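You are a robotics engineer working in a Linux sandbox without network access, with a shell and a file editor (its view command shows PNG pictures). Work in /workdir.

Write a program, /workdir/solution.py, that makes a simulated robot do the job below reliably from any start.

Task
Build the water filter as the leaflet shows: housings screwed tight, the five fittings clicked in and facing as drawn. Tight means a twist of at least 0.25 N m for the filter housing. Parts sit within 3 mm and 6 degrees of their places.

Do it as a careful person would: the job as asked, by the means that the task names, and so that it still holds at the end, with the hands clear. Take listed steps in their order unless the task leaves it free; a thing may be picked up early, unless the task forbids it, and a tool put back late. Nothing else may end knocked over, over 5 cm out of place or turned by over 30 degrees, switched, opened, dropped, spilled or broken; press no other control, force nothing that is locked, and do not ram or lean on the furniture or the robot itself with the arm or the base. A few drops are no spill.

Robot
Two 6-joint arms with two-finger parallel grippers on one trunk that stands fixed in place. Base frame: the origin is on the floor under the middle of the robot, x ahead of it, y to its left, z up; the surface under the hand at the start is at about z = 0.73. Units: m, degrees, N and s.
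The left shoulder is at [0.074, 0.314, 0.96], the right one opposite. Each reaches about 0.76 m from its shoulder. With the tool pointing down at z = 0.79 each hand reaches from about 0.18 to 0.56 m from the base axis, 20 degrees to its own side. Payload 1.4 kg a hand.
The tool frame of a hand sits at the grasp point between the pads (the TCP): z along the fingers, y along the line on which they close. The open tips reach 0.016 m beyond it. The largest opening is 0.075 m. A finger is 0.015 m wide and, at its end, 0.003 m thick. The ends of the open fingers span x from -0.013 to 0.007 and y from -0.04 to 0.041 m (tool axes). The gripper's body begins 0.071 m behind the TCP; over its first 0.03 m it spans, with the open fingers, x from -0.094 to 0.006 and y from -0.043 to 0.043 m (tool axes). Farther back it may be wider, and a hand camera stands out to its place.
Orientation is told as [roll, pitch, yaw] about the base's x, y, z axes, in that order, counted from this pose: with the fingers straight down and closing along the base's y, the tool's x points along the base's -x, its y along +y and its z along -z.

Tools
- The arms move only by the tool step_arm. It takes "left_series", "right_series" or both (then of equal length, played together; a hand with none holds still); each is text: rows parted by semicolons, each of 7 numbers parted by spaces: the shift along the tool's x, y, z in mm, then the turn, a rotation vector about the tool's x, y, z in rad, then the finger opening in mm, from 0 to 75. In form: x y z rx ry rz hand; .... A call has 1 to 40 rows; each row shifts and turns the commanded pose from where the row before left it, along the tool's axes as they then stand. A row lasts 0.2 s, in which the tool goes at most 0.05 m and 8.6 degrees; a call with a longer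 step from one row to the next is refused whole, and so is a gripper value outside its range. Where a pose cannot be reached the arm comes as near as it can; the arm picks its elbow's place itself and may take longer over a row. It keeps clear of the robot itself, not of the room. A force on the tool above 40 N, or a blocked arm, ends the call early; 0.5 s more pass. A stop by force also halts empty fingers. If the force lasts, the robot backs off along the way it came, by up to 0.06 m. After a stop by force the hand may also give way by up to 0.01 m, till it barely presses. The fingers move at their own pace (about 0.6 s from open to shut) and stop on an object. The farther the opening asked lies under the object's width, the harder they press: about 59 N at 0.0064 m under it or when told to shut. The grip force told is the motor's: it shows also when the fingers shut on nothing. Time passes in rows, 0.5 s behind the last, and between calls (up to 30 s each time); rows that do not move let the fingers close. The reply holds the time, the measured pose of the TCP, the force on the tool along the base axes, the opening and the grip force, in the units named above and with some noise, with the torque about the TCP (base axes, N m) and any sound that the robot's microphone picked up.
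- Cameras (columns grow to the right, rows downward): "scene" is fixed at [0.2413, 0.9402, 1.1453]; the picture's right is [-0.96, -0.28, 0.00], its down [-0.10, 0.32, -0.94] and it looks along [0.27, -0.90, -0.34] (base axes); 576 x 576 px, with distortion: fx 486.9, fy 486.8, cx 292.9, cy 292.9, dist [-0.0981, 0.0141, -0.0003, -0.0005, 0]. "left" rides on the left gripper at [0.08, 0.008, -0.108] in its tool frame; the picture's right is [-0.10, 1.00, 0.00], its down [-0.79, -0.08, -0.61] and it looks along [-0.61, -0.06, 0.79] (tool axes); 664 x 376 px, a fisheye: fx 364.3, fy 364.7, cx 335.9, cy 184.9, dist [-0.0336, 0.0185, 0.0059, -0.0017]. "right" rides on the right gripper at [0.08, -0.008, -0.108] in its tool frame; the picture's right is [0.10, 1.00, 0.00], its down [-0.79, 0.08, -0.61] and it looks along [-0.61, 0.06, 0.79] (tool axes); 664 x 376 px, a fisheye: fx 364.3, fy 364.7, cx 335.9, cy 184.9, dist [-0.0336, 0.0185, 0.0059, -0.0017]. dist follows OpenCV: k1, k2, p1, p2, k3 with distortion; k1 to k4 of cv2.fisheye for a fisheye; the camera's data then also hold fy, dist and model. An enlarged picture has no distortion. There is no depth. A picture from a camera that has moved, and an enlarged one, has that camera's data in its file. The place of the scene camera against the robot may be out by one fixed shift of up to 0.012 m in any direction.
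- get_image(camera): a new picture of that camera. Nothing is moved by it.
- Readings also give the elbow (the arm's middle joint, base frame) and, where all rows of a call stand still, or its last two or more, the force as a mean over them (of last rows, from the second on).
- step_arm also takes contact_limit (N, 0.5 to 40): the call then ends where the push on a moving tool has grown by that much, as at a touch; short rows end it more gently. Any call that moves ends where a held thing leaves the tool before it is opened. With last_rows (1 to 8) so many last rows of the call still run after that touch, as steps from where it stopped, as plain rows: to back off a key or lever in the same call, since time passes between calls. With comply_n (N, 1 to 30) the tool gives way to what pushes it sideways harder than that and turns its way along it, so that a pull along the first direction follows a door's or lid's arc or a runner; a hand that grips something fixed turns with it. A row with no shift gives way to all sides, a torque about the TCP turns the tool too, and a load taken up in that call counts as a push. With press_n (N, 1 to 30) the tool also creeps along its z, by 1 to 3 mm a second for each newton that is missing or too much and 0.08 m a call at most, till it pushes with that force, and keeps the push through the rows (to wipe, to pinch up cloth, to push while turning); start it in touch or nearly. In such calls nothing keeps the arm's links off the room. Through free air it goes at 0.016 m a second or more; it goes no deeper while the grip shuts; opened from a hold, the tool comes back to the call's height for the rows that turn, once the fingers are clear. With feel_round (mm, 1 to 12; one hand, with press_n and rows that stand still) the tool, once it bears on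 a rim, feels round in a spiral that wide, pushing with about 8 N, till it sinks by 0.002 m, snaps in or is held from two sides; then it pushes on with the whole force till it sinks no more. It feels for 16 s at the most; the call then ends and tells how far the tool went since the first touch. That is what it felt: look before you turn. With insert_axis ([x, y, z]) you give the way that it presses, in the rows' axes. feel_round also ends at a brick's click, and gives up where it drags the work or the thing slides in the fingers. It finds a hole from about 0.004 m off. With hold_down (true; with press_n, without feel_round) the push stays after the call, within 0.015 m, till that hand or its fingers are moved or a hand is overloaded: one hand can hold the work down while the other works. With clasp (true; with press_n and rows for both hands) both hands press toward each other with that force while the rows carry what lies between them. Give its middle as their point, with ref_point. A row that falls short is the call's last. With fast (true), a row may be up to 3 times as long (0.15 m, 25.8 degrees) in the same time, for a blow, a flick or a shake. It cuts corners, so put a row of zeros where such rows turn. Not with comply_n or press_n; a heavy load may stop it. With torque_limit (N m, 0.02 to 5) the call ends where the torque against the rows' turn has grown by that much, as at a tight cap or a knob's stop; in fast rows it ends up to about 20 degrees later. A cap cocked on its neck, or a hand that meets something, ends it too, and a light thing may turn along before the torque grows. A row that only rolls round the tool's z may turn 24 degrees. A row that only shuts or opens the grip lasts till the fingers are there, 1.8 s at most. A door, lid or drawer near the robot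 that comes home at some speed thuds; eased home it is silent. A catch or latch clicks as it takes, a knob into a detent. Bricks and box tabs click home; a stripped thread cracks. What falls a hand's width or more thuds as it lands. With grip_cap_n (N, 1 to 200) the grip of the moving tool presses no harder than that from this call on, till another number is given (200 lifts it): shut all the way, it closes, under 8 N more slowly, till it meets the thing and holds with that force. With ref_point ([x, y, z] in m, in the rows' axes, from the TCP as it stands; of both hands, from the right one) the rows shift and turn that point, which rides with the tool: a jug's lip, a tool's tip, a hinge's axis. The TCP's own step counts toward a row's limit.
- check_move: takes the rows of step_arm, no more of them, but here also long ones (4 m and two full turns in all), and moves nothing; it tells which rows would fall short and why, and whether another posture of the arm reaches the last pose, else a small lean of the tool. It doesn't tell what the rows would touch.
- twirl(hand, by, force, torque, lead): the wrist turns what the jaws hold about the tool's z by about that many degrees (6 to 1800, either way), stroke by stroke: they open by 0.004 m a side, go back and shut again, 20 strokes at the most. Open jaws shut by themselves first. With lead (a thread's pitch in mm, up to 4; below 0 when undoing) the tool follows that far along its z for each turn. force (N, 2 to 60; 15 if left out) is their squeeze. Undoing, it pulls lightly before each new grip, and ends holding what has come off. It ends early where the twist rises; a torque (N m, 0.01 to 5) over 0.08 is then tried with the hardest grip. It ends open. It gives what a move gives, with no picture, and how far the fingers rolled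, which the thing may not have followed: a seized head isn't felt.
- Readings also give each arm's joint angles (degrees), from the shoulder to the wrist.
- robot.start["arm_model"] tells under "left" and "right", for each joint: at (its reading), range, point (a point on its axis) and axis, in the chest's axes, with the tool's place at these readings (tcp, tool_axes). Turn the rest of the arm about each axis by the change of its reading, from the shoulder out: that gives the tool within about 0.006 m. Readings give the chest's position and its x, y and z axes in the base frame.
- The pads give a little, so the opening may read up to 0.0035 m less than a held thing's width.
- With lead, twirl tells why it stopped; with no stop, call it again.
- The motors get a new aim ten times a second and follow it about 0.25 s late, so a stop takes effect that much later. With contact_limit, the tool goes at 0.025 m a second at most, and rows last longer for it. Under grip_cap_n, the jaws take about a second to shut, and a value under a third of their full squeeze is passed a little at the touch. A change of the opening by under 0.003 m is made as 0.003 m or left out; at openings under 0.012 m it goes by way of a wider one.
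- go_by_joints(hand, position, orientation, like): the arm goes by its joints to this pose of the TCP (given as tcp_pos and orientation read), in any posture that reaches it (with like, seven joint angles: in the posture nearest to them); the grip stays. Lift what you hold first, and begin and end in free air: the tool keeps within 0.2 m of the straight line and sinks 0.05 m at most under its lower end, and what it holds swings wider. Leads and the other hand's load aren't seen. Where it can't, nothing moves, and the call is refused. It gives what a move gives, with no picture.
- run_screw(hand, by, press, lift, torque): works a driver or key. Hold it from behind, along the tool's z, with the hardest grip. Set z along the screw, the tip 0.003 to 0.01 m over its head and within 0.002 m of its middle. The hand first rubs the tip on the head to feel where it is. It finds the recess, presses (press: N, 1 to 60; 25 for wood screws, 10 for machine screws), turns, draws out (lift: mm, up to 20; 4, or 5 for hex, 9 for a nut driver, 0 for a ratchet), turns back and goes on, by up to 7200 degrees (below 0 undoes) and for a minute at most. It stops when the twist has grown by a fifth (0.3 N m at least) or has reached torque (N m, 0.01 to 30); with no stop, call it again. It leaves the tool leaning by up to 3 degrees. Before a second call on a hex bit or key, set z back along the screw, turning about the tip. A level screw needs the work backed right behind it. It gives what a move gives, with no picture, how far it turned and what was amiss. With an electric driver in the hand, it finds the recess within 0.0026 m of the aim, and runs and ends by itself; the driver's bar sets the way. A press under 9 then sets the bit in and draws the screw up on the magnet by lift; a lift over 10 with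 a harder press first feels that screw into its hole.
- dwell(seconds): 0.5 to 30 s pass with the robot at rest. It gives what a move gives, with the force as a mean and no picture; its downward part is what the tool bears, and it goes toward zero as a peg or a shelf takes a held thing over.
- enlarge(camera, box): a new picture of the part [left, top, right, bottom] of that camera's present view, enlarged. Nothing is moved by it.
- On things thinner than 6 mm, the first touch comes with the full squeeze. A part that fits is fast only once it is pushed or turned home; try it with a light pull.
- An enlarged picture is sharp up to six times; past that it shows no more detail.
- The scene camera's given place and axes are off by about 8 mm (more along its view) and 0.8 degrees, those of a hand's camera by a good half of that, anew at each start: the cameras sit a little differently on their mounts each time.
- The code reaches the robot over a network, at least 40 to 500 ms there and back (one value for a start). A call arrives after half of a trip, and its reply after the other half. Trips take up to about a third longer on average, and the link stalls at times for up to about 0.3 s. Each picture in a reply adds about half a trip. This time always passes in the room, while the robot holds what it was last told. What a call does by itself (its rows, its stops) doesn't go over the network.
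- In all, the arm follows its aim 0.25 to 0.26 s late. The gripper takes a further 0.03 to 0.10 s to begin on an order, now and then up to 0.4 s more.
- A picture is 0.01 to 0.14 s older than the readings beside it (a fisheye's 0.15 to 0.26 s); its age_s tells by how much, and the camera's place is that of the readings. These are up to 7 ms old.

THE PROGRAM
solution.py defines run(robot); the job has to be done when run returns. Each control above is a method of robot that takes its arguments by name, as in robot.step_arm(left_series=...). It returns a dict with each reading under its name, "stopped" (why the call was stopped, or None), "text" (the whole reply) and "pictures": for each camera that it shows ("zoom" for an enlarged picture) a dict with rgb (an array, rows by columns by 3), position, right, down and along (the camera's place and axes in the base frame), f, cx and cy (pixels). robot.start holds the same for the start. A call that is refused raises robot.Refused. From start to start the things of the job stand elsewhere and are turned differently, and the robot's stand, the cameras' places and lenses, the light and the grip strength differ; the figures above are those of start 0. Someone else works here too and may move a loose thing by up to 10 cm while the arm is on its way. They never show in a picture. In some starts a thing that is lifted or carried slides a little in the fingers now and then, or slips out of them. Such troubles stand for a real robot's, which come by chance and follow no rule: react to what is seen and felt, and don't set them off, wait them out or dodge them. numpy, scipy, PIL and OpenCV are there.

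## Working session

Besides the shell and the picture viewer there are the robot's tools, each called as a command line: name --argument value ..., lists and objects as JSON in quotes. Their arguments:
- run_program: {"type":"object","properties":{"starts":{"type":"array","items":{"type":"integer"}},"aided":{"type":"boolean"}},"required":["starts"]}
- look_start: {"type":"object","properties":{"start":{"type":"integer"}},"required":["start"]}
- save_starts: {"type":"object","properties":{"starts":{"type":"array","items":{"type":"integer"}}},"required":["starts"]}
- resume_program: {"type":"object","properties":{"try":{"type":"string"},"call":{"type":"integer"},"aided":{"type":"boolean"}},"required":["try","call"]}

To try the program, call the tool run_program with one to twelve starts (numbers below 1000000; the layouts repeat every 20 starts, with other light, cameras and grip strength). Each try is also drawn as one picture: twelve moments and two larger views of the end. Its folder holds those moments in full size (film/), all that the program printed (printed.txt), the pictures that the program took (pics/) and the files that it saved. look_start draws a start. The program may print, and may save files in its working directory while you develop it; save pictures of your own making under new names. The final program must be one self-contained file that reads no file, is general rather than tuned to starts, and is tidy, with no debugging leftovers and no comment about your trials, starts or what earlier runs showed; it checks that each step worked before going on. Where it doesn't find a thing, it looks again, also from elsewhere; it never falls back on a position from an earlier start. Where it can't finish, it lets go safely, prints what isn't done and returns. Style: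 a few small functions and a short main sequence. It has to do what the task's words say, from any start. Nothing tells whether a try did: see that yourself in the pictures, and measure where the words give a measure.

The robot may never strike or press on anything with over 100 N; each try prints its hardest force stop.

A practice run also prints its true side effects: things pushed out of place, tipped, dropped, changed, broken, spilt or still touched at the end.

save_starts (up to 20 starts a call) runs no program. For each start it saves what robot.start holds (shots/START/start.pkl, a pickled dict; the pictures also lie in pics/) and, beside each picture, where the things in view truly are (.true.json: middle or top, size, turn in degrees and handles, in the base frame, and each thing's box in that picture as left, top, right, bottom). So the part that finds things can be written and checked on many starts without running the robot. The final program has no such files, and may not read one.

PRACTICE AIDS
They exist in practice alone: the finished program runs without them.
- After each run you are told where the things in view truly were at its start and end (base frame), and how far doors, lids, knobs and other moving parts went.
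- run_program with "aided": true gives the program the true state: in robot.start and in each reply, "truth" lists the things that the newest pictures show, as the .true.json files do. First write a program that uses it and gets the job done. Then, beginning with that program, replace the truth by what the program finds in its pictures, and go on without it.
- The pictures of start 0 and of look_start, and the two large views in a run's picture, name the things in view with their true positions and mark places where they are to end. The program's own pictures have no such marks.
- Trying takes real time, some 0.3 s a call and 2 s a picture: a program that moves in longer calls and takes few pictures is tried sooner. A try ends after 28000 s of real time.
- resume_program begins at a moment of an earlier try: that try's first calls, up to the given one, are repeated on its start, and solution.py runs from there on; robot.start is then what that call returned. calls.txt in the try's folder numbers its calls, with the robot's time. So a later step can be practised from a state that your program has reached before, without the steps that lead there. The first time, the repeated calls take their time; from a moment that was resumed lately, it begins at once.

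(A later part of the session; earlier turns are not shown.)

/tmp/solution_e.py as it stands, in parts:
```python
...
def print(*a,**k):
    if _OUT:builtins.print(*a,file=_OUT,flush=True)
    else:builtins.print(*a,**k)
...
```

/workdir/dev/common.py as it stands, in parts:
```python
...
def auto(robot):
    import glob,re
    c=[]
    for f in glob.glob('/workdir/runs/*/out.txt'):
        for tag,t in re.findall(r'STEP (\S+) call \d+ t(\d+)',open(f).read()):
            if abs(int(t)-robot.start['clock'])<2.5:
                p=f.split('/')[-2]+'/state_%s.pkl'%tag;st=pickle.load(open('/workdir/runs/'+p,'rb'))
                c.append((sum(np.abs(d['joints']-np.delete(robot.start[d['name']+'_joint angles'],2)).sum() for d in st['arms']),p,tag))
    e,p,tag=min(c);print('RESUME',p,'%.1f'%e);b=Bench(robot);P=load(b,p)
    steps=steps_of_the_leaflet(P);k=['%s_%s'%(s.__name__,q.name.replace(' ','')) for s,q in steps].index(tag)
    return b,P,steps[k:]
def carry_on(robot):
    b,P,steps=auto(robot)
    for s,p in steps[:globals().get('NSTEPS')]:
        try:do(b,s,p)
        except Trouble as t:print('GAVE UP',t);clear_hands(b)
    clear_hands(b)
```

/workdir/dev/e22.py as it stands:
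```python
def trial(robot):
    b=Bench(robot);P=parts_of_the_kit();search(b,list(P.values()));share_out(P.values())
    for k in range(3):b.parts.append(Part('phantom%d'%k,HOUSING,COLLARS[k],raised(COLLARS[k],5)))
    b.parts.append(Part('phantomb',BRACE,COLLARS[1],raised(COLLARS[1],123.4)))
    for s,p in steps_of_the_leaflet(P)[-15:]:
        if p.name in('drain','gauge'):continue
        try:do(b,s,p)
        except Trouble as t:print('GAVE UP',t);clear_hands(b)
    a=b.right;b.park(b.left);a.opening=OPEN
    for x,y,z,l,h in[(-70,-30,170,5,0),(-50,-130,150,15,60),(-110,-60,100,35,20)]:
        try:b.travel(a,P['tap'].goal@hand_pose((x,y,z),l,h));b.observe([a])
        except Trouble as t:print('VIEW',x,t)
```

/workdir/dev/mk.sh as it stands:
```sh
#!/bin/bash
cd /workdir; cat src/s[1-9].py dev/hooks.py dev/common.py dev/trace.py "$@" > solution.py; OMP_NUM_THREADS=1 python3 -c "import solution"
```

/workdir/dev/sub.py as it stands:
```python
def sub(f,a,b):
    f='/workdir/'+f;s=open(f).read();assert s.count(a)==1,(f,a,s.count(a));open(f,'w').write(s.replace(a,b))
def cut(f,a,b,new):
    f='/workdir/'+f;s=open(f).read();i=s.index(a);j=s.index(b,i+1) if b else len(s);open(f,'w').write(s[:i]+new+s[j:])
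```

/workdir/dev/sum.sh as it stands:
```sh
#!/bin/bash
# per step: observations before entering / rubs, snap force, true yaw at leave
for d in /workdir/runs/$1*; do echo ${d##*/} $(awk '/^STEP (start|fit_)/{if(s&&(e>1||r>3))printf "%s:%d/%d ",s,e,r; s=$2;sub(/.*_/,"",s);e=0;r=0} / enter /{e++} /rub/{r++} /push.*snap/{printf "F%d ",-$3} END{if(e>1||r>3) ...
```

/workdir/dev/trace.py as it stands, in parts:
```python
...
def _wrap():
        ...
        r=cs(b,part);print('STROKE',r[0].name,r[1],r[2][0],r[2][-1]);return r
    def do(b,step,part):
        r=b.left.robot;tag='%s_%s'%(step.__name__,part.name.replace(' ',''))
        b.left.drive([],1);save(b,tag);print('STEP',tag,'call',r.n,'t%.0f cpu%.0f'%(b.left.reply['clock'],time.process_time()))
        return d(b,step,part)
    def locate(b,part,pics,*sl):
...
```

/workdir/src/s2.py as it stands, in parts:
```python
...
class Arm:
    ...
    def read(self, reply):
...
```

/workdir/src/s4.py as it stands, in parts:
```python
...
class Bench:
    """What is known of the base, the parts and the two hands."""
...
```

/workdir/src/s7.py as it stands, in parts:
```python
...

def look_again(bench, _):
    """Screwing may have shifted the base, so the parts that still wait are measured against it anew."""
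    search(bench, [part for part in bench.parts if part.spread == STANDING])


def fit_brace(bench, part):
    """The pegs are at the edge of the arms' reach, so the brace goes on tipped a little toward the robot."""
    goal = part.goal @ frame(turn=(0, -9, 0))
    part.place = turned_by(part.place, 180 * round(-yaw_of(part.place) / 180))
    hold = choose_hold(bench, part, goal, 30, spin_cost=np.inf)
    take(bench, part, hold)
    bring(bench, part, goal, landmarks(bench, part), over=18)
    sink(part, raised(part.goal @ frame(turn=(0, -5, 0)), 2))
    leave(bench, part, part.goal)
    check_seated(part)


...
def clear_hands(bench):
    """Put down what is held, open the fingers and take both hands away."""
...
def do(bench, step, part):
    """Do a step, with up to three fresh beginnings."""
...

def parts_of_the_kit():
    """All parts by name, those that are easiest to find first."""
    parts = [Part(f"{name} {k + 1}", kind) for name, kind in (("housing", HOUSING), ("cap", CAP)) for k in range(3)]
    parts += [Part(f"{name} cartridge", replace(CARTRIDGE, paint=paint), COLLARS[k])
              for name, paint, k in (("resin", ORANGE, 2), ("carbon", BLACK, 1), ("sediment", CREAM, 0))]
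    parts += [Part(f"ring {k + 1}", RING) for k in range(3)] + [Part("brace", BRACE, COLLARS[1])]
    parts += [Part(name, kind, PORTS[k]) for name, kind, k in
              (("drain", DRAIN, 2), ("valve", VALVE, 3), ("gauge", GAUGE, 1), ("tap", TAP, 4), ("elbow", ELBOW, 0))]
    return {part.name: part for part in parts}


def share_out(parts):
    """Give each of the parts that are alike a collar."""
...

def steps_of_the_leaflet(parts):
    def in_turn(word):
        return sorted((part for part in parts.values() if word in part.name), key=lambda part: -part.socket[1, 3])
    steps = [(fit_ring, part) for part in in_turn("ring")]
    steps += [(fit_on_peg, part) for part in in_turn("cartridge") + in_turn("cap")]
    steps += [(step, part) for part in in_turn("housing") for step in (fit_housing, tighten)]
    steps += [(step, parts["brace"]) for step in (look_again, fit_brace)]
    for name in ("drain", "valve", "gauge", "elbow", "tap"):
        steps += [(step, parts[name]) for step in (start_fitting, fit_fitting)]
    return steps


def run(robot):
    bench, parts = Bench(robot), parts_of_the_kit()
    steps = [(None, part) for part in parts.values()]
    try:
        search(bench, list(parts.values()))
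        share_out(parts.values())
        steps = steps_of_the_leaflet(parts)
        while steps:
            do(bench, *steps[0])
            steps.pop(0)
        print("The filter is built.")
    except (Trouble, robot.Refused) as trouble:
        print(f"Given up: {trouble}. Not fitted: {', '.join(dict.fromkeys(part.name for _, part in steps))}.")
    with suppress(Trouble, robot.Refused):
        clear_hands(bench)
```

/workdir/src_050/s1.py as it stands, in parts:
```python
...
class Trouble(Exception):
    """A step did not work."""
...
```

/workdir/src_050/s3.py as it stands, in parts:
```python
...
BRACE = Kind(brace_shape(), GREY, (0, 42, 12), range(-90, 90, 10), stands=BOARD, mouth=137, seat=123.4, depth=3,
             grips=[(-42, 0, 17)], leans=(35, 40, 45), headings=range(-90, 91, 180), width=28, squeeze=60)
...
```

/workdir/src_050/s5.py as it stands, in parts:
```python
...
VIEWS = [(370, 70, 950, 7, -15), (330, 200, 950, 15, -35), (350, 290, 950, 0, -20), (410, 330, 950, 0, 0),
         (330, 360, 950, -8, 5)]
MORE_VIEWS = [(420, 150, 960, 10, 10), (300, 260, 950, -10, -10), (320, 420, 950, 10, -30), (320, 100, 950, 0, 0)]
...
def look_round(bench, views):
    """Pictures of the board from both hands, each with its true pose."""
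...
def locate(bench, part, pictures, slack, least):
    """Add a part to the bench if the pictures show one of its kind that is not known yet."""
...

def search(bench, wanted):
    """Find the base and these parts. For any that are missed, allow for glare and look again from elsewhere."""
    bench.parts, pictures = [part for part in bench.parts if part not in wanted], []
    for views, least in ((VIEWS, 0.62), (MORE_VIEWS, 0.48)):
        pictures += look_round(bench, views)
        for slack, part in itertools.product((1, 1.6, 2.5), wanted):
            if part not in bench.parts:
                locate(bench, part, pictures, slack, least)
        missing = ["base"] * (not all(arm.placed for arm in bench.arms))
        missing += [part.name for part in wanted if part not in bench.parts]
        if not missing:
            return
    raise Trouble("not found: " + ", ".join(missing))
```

```bash
cd /workdir && export OMP_NUM_THREADS=1 && python3 - <<'E'
exec(open('dev/sub.py').read())
cut('src/s7.py','def look_again(','def fit_brace(','')
cut('src/s5.py','def search(',None,'''def search(bench, *wanted):
    """Find the base and these parts. For any that are missed, allow for glare and look again from elsewhere."""
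    pictures = []
    for views, least in ((VIEWS, 0.62), (MORE_VIEWS, 0.48)):
        pictures += look_round(bench, views)
        bench.parts = [part for part in bench.parts if part not in wanted]
        for slack, part in itertools.product((1, 1.6, 2.5), wanted):
            if part not in bench.parts:
                locate(bench, part, pictures, slack, least)
        wanted = [part for part in wanted if part not in bench.parts]
        missing = ["base"] * (not all(arm.placed for arm in bench.arms)) + [part.name for part in wanted]
        if not missing:
            return
    raise Trouble("not found: " + ", ".join(missing))
''')
cut('src/s7.py','def do(','def parts_of_the_kit','''def do(bench, step, *parts):
    """Do a step, with up to three fresh beginnings."""
    for left in (3, 2, 1, 0):
        try:
            return step(bench, *parts)
        except Trouble as trouble:
            if not left:
                raise
            print(f"Trying again: {trouble}.")
            clear_hands(bench)
            if isinstance(trouble, Missing):
                search(bench, *parts)


''')
cut('src/s7.py','def steps_of_the_leaflet(',None,'''def steps_of_the_leaflet(parts):
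    """Screwing may shift the base, so the parts that still wait then are measured against it anew."""
    def in_turn(word):
        return sorted((part for part in parts.values() if word in part.name), key=lambda part: -part.socket[1, 3])
    fittings = [parts[name] for name in ("drain", "valve", "gauge", "elbow", "tap")]
    steps = [(fit_ring, part) for part in in_turn("ring")]
    steps += [(fit_on_peg, part) for part in in_turn("cartridge") + in_turn("cap")]
    steps += [(step, part) for part in in_turn("housing") for step in (fit_housing, tighten)]
    steps += [(search, *(part for part in parts.values() if part.kind is BRACE or part in fittings))]
    steps += [(fit_brace, parts["brace"])]
    return steps + [(step, part) for part in fittings for step in (start_fitting, fit_fitting)]


def run(robot):
    bench, parts = Bench(robot), parts_of_the_kit()
    steps = [(search, *parts.values())]
    try:
        do(bench, *steps[0])
        share_out(parts.values())
        steps = steps_of_the_leaflet(parts)
        while steps:
            do(bench, *steps[0])
            steps.pop(0)
        print("The filter is built.")
    except (Trouble, robot.Refused) as trouble:
        undone = dict.fromkeys(part.name for _, *involved in steps for part in involved)
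        print(f"Given up: {trouble}. Not fitted: {', '.join(undone)}.")
    with suppress(Trouble, robot.Refused):
        clear_hands(bench)
''')
sub('dev/trace.py','def do(b,step,part):','def do(b,step,part,*more):')
sub('dev/trace.py','return d(b,step,part)','return d(b,step,part,*more)')
sub('dev/common.py',"for s,q in steps].index","for s,q,*_ in steps].index")
sub('dev/common.py',"""    for s,p in steps[:globals().get('NSTEPS')]:
        try:do(b,s,p)""","""    for s,*p in steps[:globals().get('NSTEPS')]:
        try:do(b,s,*p)""")
E
sed -i 's/search(b,list(P.values()))/search(b,*P.values())/' dev/e2[2-7].py; dev/mk.sh
```

```text
(no output)
```

run_program --starts '[44,45,46,47,48,49,50,51,55,56,60,62]' --aided true

```text
start 44: the program ran to its end; ended at 713 s after 261 calls; force stops 0; side effects: none; picture: runs/052_start44/film.png
truly, at the start (base frame, m): sealing ring middle [0.395, 0.267, 0.755], turned -90.0 degrees; sediment cartridge middle [0.595, 0.345, 0.796], turned -90.0 degrees; centring cap middle [0.495, 0.265, 0.752], turned -90.0 degrees; sealing ring middle [0.395, 0.345, 0.755], turned -90.0 degrees; carbon cartridge middle [0.595, 0.425, 0.796], turned -90.0 degrees; centring cap middle [0.495, 0.345, 0.752], turned -90.0 degrees; sealing ring middle [0.395, 0.423, 0.755], turned -90.0 degrees; resin cartridge middle [0.595, 0.265, 0.796], turned -90.0 degrees; centring cap middle [0.495, 0.425, 0.752], turned -90.0 degrees; top brace middle [0.38, 0.055, 0.751], turned -90.0 degrees; filter housing middle [0.595, -0.155, 0.811], turned -90.0 degrees; filter housing middle [0.595, -0.24, 0.811], turned -90.0 degrees; filter housing middle [0.595, -0.325, 0.811], turned -90.0 degrees; inlet elbow middle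 [0.385, -0.32, 0.77], turned -90.0 degrees; pressure gauge middle [0.385, -0.265, 0.766], turned -90.0 degrees; drain stopper middle [0.385, -0.14, 0.763], turned -90.0 degrees
truly, at the end (base frame, m): sealing ring middle [0.568, 0.14, 0.777], turned -121.0 degrees; sediment cartridge middle [0.567, 0.14, 0.826], turned -120.0 degrees; centring cap middle [0.495, 0.265, 0.752], turned -90.0 degrees; sealing ring middle [0.567, 0.055, 0.777], turned -121.0 degrees; carbon cartridge middle [0.567, 0.055, 0.826], turned -130.0 degrees; centring cap middle [0.495, 0.345, 0.752], turned -90.0 degrees; sealing ring middle [0.567, -0.03, 0.777], turned -121.0 degrees; resin cartridge middle [0.716, -0.058, 0.753], turned -96.0 degrees; centring cap middle [0.495, 0.425, 0.752], turned -90.0 degrees; top brace middle [0.38, 0.055, 0.751], turned -90.0 degrees; filter housing middle [0.595, -0.155, 0.811], turned -90.0 degrees; filter housing middle [0.595, -0.24, 0.811], turned -90.0 degrees; filter housing middle [0.595, -0.325, 0.811], turned -90.0 degrees; inlet elbow middle [0.385, -0.321, 0.77], turned -90.0 degrees; pressure gauge middle [0.385, -0.265, 0.766], turned -90.0 degrees; drain stopper middle [0.385, -0.14, 0.763], turned -90.0 degrees

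start 45: the program ran to its end; ended at 2316 s after 915 calls; force stops 0; side effects: none; picture: runs/052_start45/film.png
truly, at the start (base frame, m): sealing ring middle [0.395, 0.267, 0.755], turned -90.0 degrees; sediment cartridge middle [0.595, 0.345, 0.796], turned -90.0 degrees; centring cap middle [0.495, 0.265, 0.752], turned -90.0 degrees; sealing ring middle [0.395, 0.345, 0.755], turned -90.0 degrees; carbon cartridge middle [0.595, 0.425, 0.796], turned -90.0 degrees; centring cap middle [0.495, 0.345, 0.752], turned -90.0 degrees; sealing ring middle [0.395, 0.423, 0.755], turned -90.0 degrees; resin cartridge middle [0.595, 0.265, 0.796], turned -90.0 degrees; centring cap middle [0.495, 0.425, 0.752], turned -90.0 degrees; top brace middle [0.38, 0.055, 0.751], turned -90.0 degrees; filter housing middle [0.595, -0.155, 0.811], turned -90.0 degrees; filter housing middle [0.595, -0.24, 0.811], turned -90.0 degrees; filter housing middle [0.595, -0.325, 0.811], turned -90.0 degrees; inlet elbow middle [0.385, -0.32, 0.77], turned -90.0 degrees; pressure gauge middle [0.385, -0.265, 0.766], turned -90.0 degrees; drain stopper middle [0.385, -0.14, 0.763], turned -90.0 degrees
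truly, at the end (base frame, m): sealing ring middle [0.568, 0.14, 0.777], turned -125.0 degrees; sealing ring middle [0.568, 0.055, 0.777], turned -123.0 degrees; sealing ring middle [0.567, -0.03, 0.777], turned -140.0 degrees; top brace middle [0.567, 0.054, 0.904], turned -90.0 degrees; filter housing middle [0.567, 0.055, 0.846], turned -9.0 degrees; filter housing middle [0.567, -0.03, 0.846], turned -99.0 degrees; filter housing middle [0.568, 0.14, 0.846], turned -39.0 degrees; inlet elbow middle [0.488, 0.187, 0.784], turned -91.0 degrees; pressure gauge middle [0.487, 0.115, 0.78], turned -90.0 degrees; drain stopper middle [0.487, 0.055, 0.777], turned -91.0 degrees; valve knob middle [0.487, -0.005, 0.78], turned -91.0 degrees; swan-neck spout middle [0.485, -0.096, 0.84], turned -92.0 degrees

start 46: the program ran to its end; ended at 1974 s after 865 calls; force stops 0; side effects: none; picture: runs/052_start46/film.png
truly, at the start (base frame, m): sealing ring middle [0.395, 0.267, 0.755], turned -90.0 degrees; sediment cartridge middle [0.595, 0.345, 0.796], turned -90.0 degrees; centring cap middle [0.495, 0.265, 0.752], turned -90.0 degrees; sealing ring middle [0.395, 0.345, 0.755], turned -90.0 degrees; carbon cartridge middle [0.595, 0.425, 0.796], turned -90.0 degrees; centring cap middle [0.495, 0.345, 0.752], turned -90.0 degrees; sealing ring middle [0.395, 0.423, 0.755], turned -90.0 degrees; resin cartridge middle [0.595, 0.265, 0.796], turned -90.0 degrees; centring cap middle [0.495, 0.425, 0.752], turned -90.0 degrees; top brace middle [0.38, 0.055, 0.751], turned -90.0 degrees; filter housing middle [0.595, -0.155, 0.811], turned -90.0 degrees; filter housing middle [0.595, -0.24, 0.811], turned -90.0 degrees; filter housing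 middle [0.595, -0.325, 0.811], turned -90.0 degrees; inlet elbow middle [0.385, -0.32, 0.77], turned -90.0 degrees; pressure gauge middle [0.385, -0.265, 0.766], turned -90.0 degrees; drain stopper middle [0.385, -0.14, 0.763], turned -90.0 degrees
truly, at the end (base frame, m): sealing ring middle [0.568, 0.14, 0.777], turned -124.0 degrees; sealing ring middle [0.567, 0.055, 0.777], turned -124.0 degrees; sealing ring middle [0.567, -0.03, 0.777], turned -134.0 degrees; top brace middle [0.567, 0.055, 0.904], turned -90.0 degrees; filter housing middle [0.567, 0.055, 0.846], turned -10.0 degrees; filter housing middle [0.567, -0.03, 0.846], turned -98.0 degrees; filter housing middle [0.567, 0.14, 0.846], turned -40.0 degrees; inlet elbow middle [0.487, 0.187, 0.784], turned -90.0 degrees; pressure gauge middle [0.487, 0.115, 0.78], turned -90.0 degrees; drain stopper middle [0.487, 0.055, 0.777], turned -92.0 degrees; valve knob middle [0.487, -0.005, 0.78], turned -89.0 degrees; swan-neck spout middle [0.486, -0.096, 0.84], turned -91.0 degrees

start 47: the program ran to its end; ended at 2518 s after 956 calls; force stops 0; side effects: none; picture: runs/052_start47/film.png
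truly, at the start (base frame, m): sealing ring middle [0.395, 0.267, 0.755], turned -90.0 degrees; sediment cartridge middle [0.595, 0.345, 0.796], turned -90.0 degrees; centring cap middle [0.495, 0.265, 0.752], turned -90.0 degrees; sealing ring middle [0.395, 0.345, 0.755], turned -90.0 degrees; carbon cartridge middle [0.595, 0.425, 0.796], turned -90.0 degrees; centring cap middle [0.495, 0.345, 0.752], turned -90.0 degrees; sealing ring middle [0.395, 0.423, 0.755], turned -90.0 degrees; resin cartridge middle [0.595, 0.265, 0.796], turned -90.0 degrees; centring cap middle [0.495, 0.425, 0.752], turned -90.0 degrees; top brace middle [0.38, 0.055, 0.751], turned -90.0 degrees; filter housing middle [0.595, -0.155, 0.811], turned -90.0 degrees; filter housing middle [0.595, -0.24, 0.811], turned -90.0 degrees; filter housing middle [0.595, -0.325, 0.811], turned -90.0 degrees; inlet elbow middle [0.385, -0.32, 0.77], turned -90.0 degrees; pressure gauge middle [0.385, -0.265, 0.766], turned -90.0 degrees; drain stopper middle [0.385, -0.14, 0.763], turned -90.0 degrees
truly, at the end (base frame, m): sealing ring middle [0.567, 0.141, 0.777], turned -124.0 degrees; sealing ring middle [0.567, 0.055, 0.777], turned -123.0 degrees; sealing ring middle [0.566, -0.03, 0.777], turned -145.0 degrees; top brace middle [0.567, 0.055, 0.904], turned -90.0 degrees; filter housing middle [0.567, 0.055, 0.846], turned -9.0 degrees; filter housing middle [0.566, -0.03, 0.846], turned -89.0 degrees; filter housing middle [0.567, 0.14, 0.846], turned -38.0 degrees; inlet elbow middle [0.487, 0.187, 0.784], turned -94.0 degrees; pressure gauge middle [0.487, 0.116, 0.78], turned -90.0 degrees; drain stopper middle [0.487, 0.056, 0.777], turned -91.0 degrees; valve knob middle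 [0.486, -0.004, 0.78], turned -90.0 degrees; swan-neck spout middle [0.486, -0.096, 0.84], turned -91.0 degrees

start 48: the program ran to its end; ended at 2416 s after 993 calls; force stops 0; side effects: none; picture: runs/052_start48/film.png
truly, at the start (base frame, m): sealing ring middle [0.395, 0.267, 0.755], turned -90.0 degrees; sediment cartridge middle [0.595, 0.345, 0.796], turned -90.0 degrees; centring cap middle [0.495, 0.265, 0.752], turned -90.0 degrees; sealing ring middle [0.395, 0.345, 0.755], turned -90.0 degrees; carbon cartridge middle [0.595, 0.425, 0.796], turned -90.0 degrees; centring cap middle [0.495, 0.345, 0.752], turned -90.0 degrees; sealing ring middle [0.395, 0.423, 0.755], turned -90.0 degrees; resin cartridge middle [0.595, 0.265, 0.796], turned -90.0 degrees; centring cap middle [0.495, 0.425, 0.752], turned -90.0 degrees; top brace middle [0.38, 0.055, 0.751], turned -90.0 degrees; filter housing middle [0.595, -0.155, 0.811], turned -90.0 degrees; filter housing middle [0.595, -0.24, 0.811], turned -90.0 degrees; filter housing middle [0.595, -0.325, 0.811], turned -90.0 degrees; inlet elbow middle [0.385, -0.32, 0.77], turned -90.0 degrees; pressure gauge middle [0.385, -0.265, 0.766], turned -90.0 degrees; drain stopper middle [0.385, -0.14, 0.763], turned -90.0 degrees
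truly, at the end (base frame, m): sealing ring middle [0.567, 0.141, 0.777], turned -125.0 degrees; sealing ring middle [0.567, 0.056, 0.777], turned -121.0 degrees; sealing ring middle [0.567, -0.029, 0.777], turned -137.0 degrees; top brace middle [0.567, 0.056, 0.904], turned -90.0 degrees; filter housing middle [0.567, 0.056, 0.846], turned -9.0 degrees; filter housing middle [0.567, -0.029, 0.846], turned -96.0 degrees; filter housing middle [0.567, 0.141, 0.846], turned -38.0 degrees; inlet elbow middle [0.487, 0.187, 0.784], turned -90.0 degrees; pressure gauge middle [0.487, 0.116, 0.78], turned -90.0 degrees; drain stopper middle [0.487, 0.056, 0.777], turned -90.0 degrees; valve knob middle [0.487, -0.004, 0.78], turned -90.0 degrees; swan-neck spout middle [0.486, -0.096, 0.84], turned -90.0 degrees

start 49: the program ran to its end; ended at 1841 s after 725 calls; force stops 0; side effects: none; picture: runs/052_start49/film.png
truly, at the start (base frame, m): sealing ring middle [0.395, 0.267, 0.755], turned -90.0 degrees; sediment cartridge middle [0.595, 0.345, 0.796], turned -90.0 degrees; centring cap middle [0.495, 0.265, 0.752], turned -90.0 degrees; sealing ring middle [0.395, 0.345, 0.755], turned -90.0 degrees; carbon cartridge middle [0.595, 0.425, 0.796], turned -90.0 degrees; centring cap middle [0.495, 0.345, 0.752], turned -90.0 degrees; sealing ring middle [0.395, 0.423, 0.755], turned -90.0 degrees; resin cartridge middle [0.595, 0.265, 0.796], turned -90.0 degrees; centring cap middle [0.495, 0.425, 0.752], turned -90.0 degrees; top brace middle [0.38, 0.055, 0.751], turned -90.0 degrees; filter housing middle [0.595, -0.155, 0.811], turned -90.0 degrees; filter housing middle [0.595, -0.24, 0.811], turned -90.0 degrees; filter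 housing middle [0.595, -0.325, 0.811], turned -90.0 degrees; inlet elbow middle [0.385, -0.32, 0.77], turned -90.0 degrees; pressure gauge middle [0.385, -0.265, 0.766], turned -90.0 degrees; drain stopper middle [0.385, -0.14, 0.763], turned -90.0 degrees
truly, at the end (base frame, m): sealing ring middle [0.568, 0.141, 0.777], turned -112.0 degrees; sealing ring middle [0.568, 0.056, 0.777], turned -121.0 degrees; sealing ring middle [0.568, -0.029, 0.777], turned -132.0 degrees; top brace middle [0.568, 0.056, 0.904], turned -90.0 degrees; filter housing middle [0.568, 0.056, 0.846], turned -9.0 degrees; filter housing middle [0.567, -0.029, 0.846], turned -100.0 degrees; filter housing middle [0.568, 0.141, 0.846], turned -39.0 degrees; inlet elbow middle [0.385, -0.32, 0.77], turned -90.0 degrees; pressure gauge middle [0.385, -0.265, 0.766], turned -90.0 degrees; drain stopper middle [0.385, -0.14, 0.763], turned -90.0 degrees; valve knob middle [0.385, -0.2, 0.766], turned -90.0 degrees; swan-neck spout middle [0.478, -0.206, 0.825], turned -93.0 degrees

start 50: the program ran to its end; ended at 2301 s after 905 calls; force stops 0; side effects: none; picture: runs/052_start50/film.png
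truly, at the start (base frame, m): sealing ring middle [0.395, 0.267, 0.755], turned -90.0 degrees; sediment cartridge middle [0.595, 0.345, 0.796], turned -90.0 degrees; centring cap middle [0.495, 0.265, 0.752], turned -90.0 degrees; sealing ring middle [0.395, 0.345, 0.755], turned -90.0 degrees; carbon cartridge middle [0.595, 0.425, 0.796], turned -90.0 degrees; centring cap middle [0.495, 0.345, 0.752], turned -90.0 degrees; sealing ring middle [0.395, 0.423, 0.755], turned -90.0 degrees; resin cartridge middle [0.595, 0.265, 0.796], turned -90.0 degrees; centring cap middle [0.495, 0.425, 0.752], turned -90.0 degrees; top brace middle [0.38, 0.055, 0.751], turned -90.0 degrees; filter housing middle [0.595, -0.155, 0.811], turned -90.0 degrees; filter housing middle [0.595, -0.24, 0.811], turned -90.0 degrees; filter housing middle [0.595, -0.325, 0.811], turned -90.0 degrees; inlet elbow middle [0.385, -0.32, 0.77], turned -90.0 degrees; pressure gauge middle [0.385, -0.265, 0.766], turned -90.0 degrees; drain stopper middle [0.385, -0.14, 0.763], turned -90.0 degrees
truly, at the end (base frame, m): sealing ring middle [0.568, 0.141, 0.777], turned -122.0 degrees; sealing ring middle [0.568, 0.055, 0.777], turned -122.0 degrees; sealing ring middle [0.568, -0.029, 0.777], turned -140.0 degrees; top brace middle [0.568, 0.054, 0.904], turned -90.0 degrees; filter housing middle [0.568, 0.055, 0.846], turned -9.0 degrees; filter housing middle [0.567, -0.03, 0.846], turned -101.0 degrees; filter housing middle [0.568, 0.14, 0.846], turned -39.0 degrees; inlet elbow middle [0.488, 0.187, 0.784], turned -91.0 degrees; pressure gauge middle [0.488, 0.115, 0.78], turned -93.0 degrees; drain stopper middle [0.488, 0.055, 0.777], turned -92.0 degrees; valve knob middle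 [0.487, -0.005, 0.78], turned -90.0 degrees; swan-neck spout middle [0.488, -0.096, 0.84], turned -89.0 degrees

start 51: the program ran to its end; ended at 2473 s after 973 calls; force stops 0; side effects: none; picture: runs/052_start51/film.png
truly, at the start (base frame, m): sealing ring middle [0.395, 0.267, 0.755], turned -90.0 degrees; sediment cartridge middle [0.595, 0.345, 0.796], turned -90.0 degrees; centring cap middle [0.495, 0.265, 0.752], turned -90.0 degrees; sealing ring middle [0.395, 0.345, 0.755], turned -90.0 degrees; carbon cartridge middle [0.595, 0.425, 0.796], turned -90.0 degrees; centring cap middle [0.495, 0.345, 0.752], turned -90.0 degrees; sealing ring middle [0.395, 0.423, 0.755], turned -90.0 degrees; resin cartridge middle [0.595, 0.265, 0.796], turned -90.0 degrees; centring cap middle [0.495, 0.425, 0.752], turned -90.0 degrees; top brace middle [0.38, 0.055, 0.751], turned -90.0 degrees; filter housing middle [0.595, -0.155, 0.811], turned -90.0 degrees; filter housing middle [0.595, -0.24, 0.811], turned -90.0 degrees; filter housing middle [0.595, -0.325, 0.811], turned -90.0 degrees; inlet elbow middle [0.385, -0.32, 0.77], turned -90.0 degrees; pressure gauge middle [0.385, -0.265, 0.766], turned -90.0 degrees; drain stopper middle [0.385, -0.14, 0.763], turned -90.0 degrees
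truly, at the end (base frame, m): sealing ring middle [0.567, 0.139, 0.777], turned -125.0 degrees; sealing ring middle [0.565, 0.054, 0.777], turned -123.0 degrees; sealing ring middle [0.563, -0.031, 0.777], turned -148.0 degrees; top brace middle [0.565, 0.055, 0.904], turned -91.0 degrees; filter housing middle [0.565, 0.054, 0.846], turned -11.0 degrees; filter housing middle [0.563, -0.031, 0.846], turned -101.0 degrees; filter housing middle [0.567, 0.139, 0.846], turned -40.0 degrees; inlet elbow middle [0.488, 0.187, 0.784], turned -93.0 degrees; pressure gauge middle [0.486, 0.115, 0.78], turned -91.0 degrees; drain stopper middle [0.485, 0.055, 0.777], turned -93.0 degrees; valve knob middle [0.484, -0.005, 0.78], turned -91.0 degrees; swan-neck spout middle [0.482, -0.096, 0.84], turned -90.0 degrees

start 55: the program ran to its end; ended at 2409 s after 932 calls; force stops 0; side effects: none; picture: runs/052_start55/film.png
truly, at the start (base frame, m): sealing ring middle [0.395, 0.267, 0.755], turned -90.0 degrees; sediment cartridge middle [0.595, 0.345, 0.796], turned -90.0 degrees; centring cap middle [0.495, 0.265, 0.752], turned -90.0 degrees; sealing ring middle [0.395, 0.345, 0.755], turned -90.0 degrees; carbon cartridge middle [0.595, 0.425, 0.796], turned -90.0 degrees; centring cap middle [0.495, 0.345, 0.752], turned -90.0 degrees; sealing ring middle [0.395, 0.423, 0.755], turned -90.0 degrees; resin cartridge middle [0.595, 0.265, 0.796], turned -90.0 degrees; centring cap middle [0.495, 0.425, 0.752], turned -90.0 degrees; top brace middle [0.38, 0.055, 0.751], turned -90.0 degrees; filter housing middle [0.595, -0.155, 0.811], turned -90.0 degrees; filter housing middle [0.595, -0.24, 0.811], turned -90.0 degrees; filter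 housing middle [0.595, -0.325, 0.811], turned -90.0 degrees; inlet elbow middle [0.385, -0.32, 0.77], turned -90.0 degrees; pressure gauge middle [0.385, -0.265, 0.766], turned -90.0 degrees; drain stopper middle [0.385, -0.14, 0.763], turned -90.0 degrees
truly, at the end (base frame, m): sealing ring middle [0.567, 0.14, 0.777], turned -124.0 degrees; sealing ring middle [0.567, 0.054, 0.777], turned -125.0 degrees; sealing ring middle [0.565, -0.03, 0.777], turned -147.0 degrees; top brace middle [0.566, 0.054, 0.904], turned -90.0 degrees; filter housing middle [0.566, 0.054, 0.846], turned -25.0 degrees; filter housing middle [0.566, -0.031, 0.846], turned -89.0 degrees; filter housing middle [0.567, 0.139, 0.846], turned -51.0 degrees; inlet elbow middle [0.488, 0.186, 0.784], turned -93.0 degrees; pressure gauge middle [0.487, 0.115, 0.78], turned -90.0 degrees; drain stopper middle [0.486, 0.055, 0.777], turned -91.0 degrees; valve knob middle [0.486, -0.005, 0.78], turned -90.0 degrees; swan-neck spout middle [0.485, -0.097, 0.84], turned -90.0 degrees

start 56: the program ran to its end; ended at 2283 s after 917 calls; force stops 0; side effects: none; picture: runs/052_start56/film.png
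truly, at the start (base frame, m): sealing ring middle [0.395, 0.267, 0.755], turned -90.0 degrees; sediment cartridge middle [0.595, 0.345, 0.796], turned -90.0 degrees; centring cap middle [0.495, 0.265, 0.752], turned -90.0 degrees; sealing ring middle [0.395, 0.345, 0.755], turned -90.0 degrees; carbon cartridge middle [0.595, 0.425, 0.796], turned -90.0 degrees; centring cap middle [0.495, 0.345, 0.752], turned -90.0 degrees; sealing ring middle [0.395, 0.423, 0.755], turned -90.0 degrees; resin cartridge middle [0.595, 0.265, 0.796], turned -90.0 degrees; centring cap middle [0.495, 0.425, 0.752], turned -90.0 degrees; top brace middle [0.38, 0.055, 0.751], turned -90.0 degrees; filter housing middle [0.595, -0.155, 0.811], turned -90.0 degrees; filter housing middle [0.595, -0.24, 0.811], turned -90.0 degrees; filter housing middle [0.595, -0.325, 0.811], turned -90.0 degrees; inlet elbow middle [0.385, -0.32, 0.77], turned -90.0 degrees; pressure gauge middle [0.385, -0.265, 0.766], turned -90.0 degrees; drain stopper middle [0.385, -0.14, 0.763], turned -90.0 degrees
truly, at the end (base frame, m): sealing ring middle [0.568, 0.14, 0.777], turned -112.0 degrees; sealing ring middle [0.568, 0.056, 0.777], turned -136.0 degrees; sealing ring middle [0.567, -0.029, 0.777], turned -134.0 degrees; top brace middle [0.567, 0.056, 0.904], turned -90.0 degrees; filter housing middle [0.567, 0.055, 0.846], turned -9.0 degrees; filter housing middle [0.567, -0.03, 0.846], turned -98.0 degrees; filter housing middle [0.567, 0.14, 0.846], turned -38.0 degrees; inlet elbow middle [0.487, 0.187, 0.784], turned -91.0 degrees; pressure gauge middle [0.487, 0.115, 0.78], turned -90.0 degrees; drain stopper middle [0.487, 0.055, 0.777], turned -89.0 degrees; valve knob middle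 [0.487, -0.005, 0.78], turned -89.0 degrees; swan-neck spout middle [0.487, -0.096, 0.84], turned -90.0 degrees

start 60: the program ran to its end; ended at 1279 s after 499 calls; force stops 0; side effects: none; picture: runs/052_start60/film.png
truly, at the start (base frame, m): sealing ring middle [0.395, 0.267, 0.755], turned -90.0 degrees; sediment cartridge middle [0.595, 0.345, 0.796], turned -90.0 degrees; centring cap middle [0.495, 0.265, 0.752], turned -90.0 degrees; sealing ring middle [0.395, 0.345, 0.755], turned -90.0 degrees; carbon cartridge middle [0.595, 0.425, 0.796], turned -90.0 degrees; centring cap middle [0.495, 0.345, 0.752], turned -90.0 degrees; sealing ring middle [0.395, 0.423, 0.755], turned -90.0 degrees; resin cartridge middle [0.595, 0.265, 0.796], turned -90.0 degrees; centring cap middle [0.495, 0.425, 0.752], turned -90.0 degrees; top brace middle [0.38, 0.055, 0.751], turned -90.0 degrees; filter housing middle [0.595, -0.155, 0.811], turned -90.0 degrees; filter housing middle [0.595, -0.24, 0.811], turned -90.0 degrees; filter housing middle [0.595, -0.325, 0.811], turned -90.0 degrees; inlet elbow middle [0.385, -0.32, 0.77], turned -90.0 degrees; pressure gauge middle [0.385, -0.265, 0.766], turned -90.0 degrees; drain stopper middle [0.385, -0.14, 0.763], turned -90.0 degrees
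truly, at the end (base frame, m): sealing ring middle [0.618, 0.042, 0.777], turned -146.0 degrees; sediment cartridge middle [0.618, 0.042, 0.826], turned -112.0 degrees; centring cap middle [1.047, 0.1, 0.737], turned -141.0 degrees; sealing ring middle [0.587, -0.037, 0.777], turned -141.0 degrees; carbon cartridge middle [0.588, -0.037, 0.826], turned -144.0 degrees; centring cap middle [0.587, -0.037, 0.874], turned -146.0 degrees; sealing ring middle [0.558, -0.117, 0.777], turned -162.0 degrees; resin cartridge middle [0.558, -0.117, 0.826], turned -125.0 degrees; centring cap middle [0.557, -0.117, 0.874], turned -137.0 degrees; top brace middle [0.372, 0.051, 0.751], turned -82.0 degrees; filter housing middle [0.515, -0.462, 0.758], turned 110.0 degrees; filter housing middle [0.582, -0.543, 0.758], turned -63.0 degrees; filter housing middle [0.635, -0.328, 0.772], turned -82.0 degrees; inlet elbow middle [0.385, -0.321, 0.77], turned -90.0 degrees; pressure gauge middle [0.385, -0.266, 0.766], turned -90.0 degrees; drain stopper middle [0.385, -0.141, 0.763], turned -90.0 degrees

start 62: the program ran to its end; ended at 2369 s after 965 calls; force stops 0; side effects: none; picture: runs/052_start62/film.png
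truly, at the start (base frame, m): sealing ring middle [0.395, 0.267, 0.755], turned -90.0 degrees; sediment cartridge middle [0.595, 0.345, 0.796], turned -90.0 degrees; centring cap middle [0.495, 0.265, 0.752], turned -90.0 degrees; sealing ring middle [0.395, 0.345, 0.755], turned -90.0 degrees; carbon cartridge middle [0.595, 0.425, 0.796], turned -90.0 degrees; centring cap middle [0.495, 0.345, 0.752], turned -90.0 degrees; sealing ring middle [0.395, 0.423, 0.755], turned -90.0 degrees; resin cartridge middle [0.595, 0.265, 0.796], turned -90.0 degrees; centring cap middle [0.495, 0.425, 0.752], turned -90.0 degrees; top brace middle [0.38, 0.055, 0.751], turned -90.0 degrees; filter housing middle [0.595, -0.155, 0.811], turned -90.0 degrees; filter housing middle [0.595, -0.24, 0.811], turned -90.0 degrees; filter housing middle [0.595, -0.325, 0.811], turned -90.0 degrees; inlet elbow middle [0.385, -0.32, 0.77], turned -90.0 degrees; pressure gauge middle [0.385, -0.265, 0.766], turned -90.0 degrees; drain stopper middle [0.385, -0.14, 0.763], turned -90.0 degrees
truly, at the end (base frame, m): sealing ring middle [0.568, 0.14, 0.777], turned -126.0 degrees; sealing ring middle [0.567, 0.055, 0.777], turned -122.0 degrees; sealing ring middle [0.567, -0.029, 0.777], turned -143.0 degrees; top brace middle [0.567, 0.055, 0.904], turned -90.0 degrees; filter housing middle [0.567, 0.055, 0.846], turned -10.0 degrees; filter housing middle [0.566, -0.03, 0.846], turned -100.0 degrees; filter housing middle [0.567, 0.14, 0.846], turned -39.0 degrees; inlet elbow middle [0.488, 0.187, 0.784], turned -91.0 degrees; pressure gauge middle [0.487, 0.116, 0.78], turned -91.0 degrees; drain stopper middle [0.487, 0.056, 0.777], turned -88.0 degrees; valve knob middle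 [0.487, -0.004, 0.78], turned -90.0 degrees; swan-neck spout middle [0.485, -0.096, 0.84], turned -93.0 degrees
```

```bash
cd /workdir; dev/sum.sh 052 150; grep -A40 "STEP fit_on_peg_resin" runs/052_start44/out.txt | cut -c1-220
```

```text
052_start44 END t713 cpu314
Trying again: the resin cartridge is not seated.
Trying again: the resin cartridge is not where it was.
Given up: not found: resin cartridge. Not fitted: resin cartridge, cap 2, cap 1, cap 3, housing 2, housing 1, housing 3, brace, drain, valve, gauge, t
052_start45 F24 F24 F24 tap:2/4 F28 END t2316 cpu250
  # 708 stopped in row 12 (right hand): the arm was blocked (hand on something {'stopped in row 12 (right hand)': 'the arm was blocked (hand on someth
052_start46 F28 F24 F28 F24 F24 END t1974 cpu228
052_start47 F32 F24 elbow:4/9 F24 F24 END t2518 cpu271
  # 722 stopped in row 11 (right hand): the arm was blocked (hand on something {'stopped in row 11 (right hand)': 'the arm was blocked (hand on someth
052_start48 housing3:2/2 F28 F28 F24 F24 F24 END t2416 cpu268
Trying again: the cap 3 is not where it was.
Trying again: the housing 3 is not on its thread.
052_start49 housing1:2/3 brace:2/3 END t1841 cpu243
Trying again: the brace is not seated.
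Trying again: the brace is out of reach.
Trying again: the brace is out of reach.
Given up: the brace is out of reach. Not fitted: brace, drain, valve, gauge, elbow, tap.
052_start50 F28 valve:2/5 F32 F24 elbow:2/3 F24 F24 END t2300 cpu253
052_start51 F28 F28 F24 F24 F24 F28 END t2473 cpu243
052_start55 F28 F24 F28 F24 END t2408 cpu264
Trying again: the cap 2 is not where it was.
  # 748 stopped in row 12 (right hand): the arm was blocked (hand on something {'stopped in row 12 (right hand)': 'the arm was blocked (hand on someth
052_start56 brace:2/3 F24 F24 F24 F24 F28 END t2282 cpu245
Trying again: the cap 1 is not where it was.
052_start60 housing1:10/28 END t1279 cpu198
  # 85 stopped in row 4 (left hand): the held thing left the tool; the comman {'stopped in row 4 (left hand)': 'the held thing left the tool; the comm
Trying again: the left arm was held up (stopped in row 4 (left hand): the held thing left the tool; the commanded pose is now the measured one).
  # 400 stopped in row 11 (right hand): the arm was blocked; the commanded pos {'stopped in row 11 (right hand)': 'the arm was blocked; the commanded 
Trying again: the right arm was held up (stopped in row 11 (right hand): the arm was blocked; the commanded pose is now the measured one).
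Trying again: the housing 1 is not where it was.
Given up: not found: housing 1. Not fitted: housing 1, housing 2, housing 3, brace, drain, valve, gauge, tap, elbow.
052_start62 F24 valve:3/6 F32 F24 F24 F24 END t2368 cpu240
STEP fit_on_peg_resincartridge call 173 t464 cpu268
HOLD resin cartridge left z 64 lean 40 head -0 spin -20 mark -2.6
 175 seize b0.82 [0.1 -0.9 0.1] resin car 0.83 d[0.3 -0.3 0.3] at[63.3 210.2 -29.9 0.0 -0.2 0.0] T62,210,21/-90.0/0 w54.2
 183 take b0.87 [-0.0 0.4 -0.0] resin car 0.60 d[4.3 -0.7 4.2] at[57.1 209.4 -4.0 -0.4 1.1 0.1] T58,209,26/-91.0/1 w33.1
 185 bring b0.82 [-0.4 -0.3 -0.5] resin car 0.49 d[10.9 -0.4 7.3] at[14.4 -86.7 26.6 0.2 4.3 -21.3] T18,-87,69/-112.0/6 w33.1
 187 enter b1.00 [-0.1 0.1 -0.4] resin car 0.77 d[9.3 -0.1 1.8] at[17.1 -76.8 18.3 1.5 5.8 -20.1] T22,-78,69/-110.0/9 w33.1
    rub 189 [-4.3 6.7 -6.8 1.5 0.9 0.2]
    ~ 191 sink -20 [5.6 1.4 16.1] M 0.0 w32.9
    push 193 -4 [6.8 3.2 13.8 0.0 -1.9 0.7]
    push 195 -8 [6.7 2.7 14.0 -0.1 -1.9 0.8]
 199 leave b0.00 [0.0 0.0 0.0] resin car 0.05 d[0.0 0.0 0.0] at[34.5 -85.0 0.0 0.0 0.0 -20.0] T184,-113,-22/-96.0/100 w48.1
Trying again: the resin cartridge is not seated.
HOLD resin cartridge right z 64 lean 40 head 50 spin -20 mark -2.5
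 209 seize b0.89 [0.6 -1.5 0.6] resin car 0.33 d[-0.3 0.6 -1.6] at[34.2 -84.4 -1.6 -2.0 0.1 -20.0] T184,-113,-22/-96.0/100 w54.0
Trying again: the resin cartridge is not where it was.
 218 look_round b0.86 [0.2 0.5 -0.1] w75.1
 220 look_round b0.82 [0.4 -0.0 0.8] w75.1
 222 look_round b0.90 [-0.2 -0.4 0.3] w75.1
 224 look_round b0.87 [-0.2 -0.6 0.4] w75.1
 226 look_round b0.88 [0.6 0.4 0.6] w75.1
 228 look_round b0.90 [1.1 1.5 -0.9] w68.0
 230 look_round b0.87 [0.1 -0.0 0.6] w68.0
 232 look_round b0.96 [-0.1 0.6 -0.2] w68.0
 234 look_round b0.88 [-0.1 -0.3 0.1] w68.0
 236 look_round b0.89 [0.2 0.6 0.4] w68.0
  found resin cartridge 0.30 NO
  found resin cartridge 0.33 NO
  found resin cartridge 0.37 NO
 239 look_round b0.89 [-0.4 0.1 0.3] w75.1
 241 look_round b0.86 [1.0 -0.7 0.4] w75.1
 243 look_round b0.89 [-0.0 0.5 0.3] w75.1
 245 look_round b0.83 [0.4 0.1 -0.2] w75.1
 248 look_round b0.91 [-0.4 0.0 -0.7] w68.0
 250 look_round b0.93 [0.8 0.3 0.2] w68.0
 252 look_round b0.80 [0.2 0.4 0.4] w68.0
 254 look_round b0.94 [-0.1 0.3 -0.8] w68.0
  found resin cartridge 0.29 NO
  found resin cartridge 0.36 NO
  found resin cartridge 0.37 NO
Given up: not found: resin cartridge. Not fitted: resin cartridge, cap 2, cap 1, cap 3, housing 2, housing 1, housing 3, brace, drain, valve, gauge, tap, elbow.
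END t713 cpu314
```

```bash
cd /workdir && grep -A70 "STEP search_brace" runs/052_start49/out.txt | cut -c1-200
```

```text
STEP search_brace call 626 t1586 cpu157
 629 look_round b0.87 [-0.5 1.5 0.6] w75.0
 631 look_round b0.85 [-0.3 -0.7 0.4] w75.0
 633 look_round b0.85 [-0.1 -0.9 0.6] w75.0
 635 look_round b0.92 [-0.2 -0.5 0.4] w75.0
 637 look_round b0.88 [0.9 0.0 0.8] w75.0
 640 look_round b0.96 [0.7 0.9 -0.0] w66.2
 642 look_round b0.91 [-0.3 0.9 0.7] w66.2
 644 look_round b0.74 [-0.3 1.8 0.1] w66.2
 646 look_round b0.85 [-0.2 -0.3 0.3] w66.2
 648 look_round b0.83 [0.4 1.3 0.9] w66.2
  found brace 0.90 [379.3 54.4 0.2]
  found drain 0.87 [385.0 -140.7 -0.0]
  found valve 0.87 [385.3 -200.6 -0.0]
  found gauge 0.80 [385.4 -265.4 0.0]
  found tap 0.73 [479.5 -175.5 -1.4]
  found elbow 0.91 [385.9 -331.7 0.3]
STEP fit_brace_brace call 649 t1662 cpu234
HOLD brace left z 17 lean 45 head -90 spin 0 mark -32.9
 652 seize b0.93 [-0.2 1.7 -0.7] brace 0.97 d[0.3 -0.6 -0.2] at[-153.0 -1.2 -30.1 0.0 0.1 0.2] T-152,0,-24/-90.0/0 w48.0
 658 take b0.99 [0.3 0.7 -0.2] brace 0.94 d[-1.0 0.1 0.4] at[-156.8 0.7 4.5 0.8 0.6 0.3] T-156,3,10/-90.0/1 w27.0
  eye [-232.0 -12.3 210.5]
 662 bring b0.98 [-2.6 3.8 -7.1] [-0.3 0.9 -0.5] brace 0.89 d[0.0 -0.1 -0.1] at[27.7 1.5 140.6 1.1 -7.0 -0.5] T26,2,147/-90.0/7 0.73 0.85 0.90 w27.0
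 665 enter b0.99 [0.8 -1.7 2.1] [0.2 -0.1 -0.0] brace 0.92 d[-0.2 -0.1 0.2] at[34.8 1.5 152.5 0.0 -9.5 0.4] T32,2,159/-89.0/10 0.59 0.80 0.86 w27.0
    rub 667 [-3.1 1.4 -0.4 0.3 0.4 -0.0]
    rub 668 [-3.9 0.7 -0.1 0.2 0.1 -0.1]
 675 enter b0.99 [-0.2 -1.4 0.2] [-0.1 0.0 0.0] brace 0.91 d[0.0 0.0 -0.0] at[33.6 0.9 145.2 0.1 -8.8 0.0] T32,2,152/-90.0/9 0.71 0.83 0.80 w27.0
    rub 683 [1.9 -0.3 -6.1 1.1 -0.3 -0.3]
    ~ 685 sink -90 [1.9 -1.3 -4.9] M -0.02 w27.0
 691 leave b0.57 [-4.4 -33.3 2.1] brace 0.32 d[-0.0 -0.0 0.7] at[34.5 -0.0 124.1 0.1 0.0 -2.7] T36,1,129/-90.0/0 w42.1
Trying again: the brace is not seated.
Trying again: the brace is out of reach.
Trying again: the brace is out of reach.
Given up: the brace is out of reach. Not fitted: brace, drain, valve, gauge, elbow, tap.
END t1841 cpu243
```

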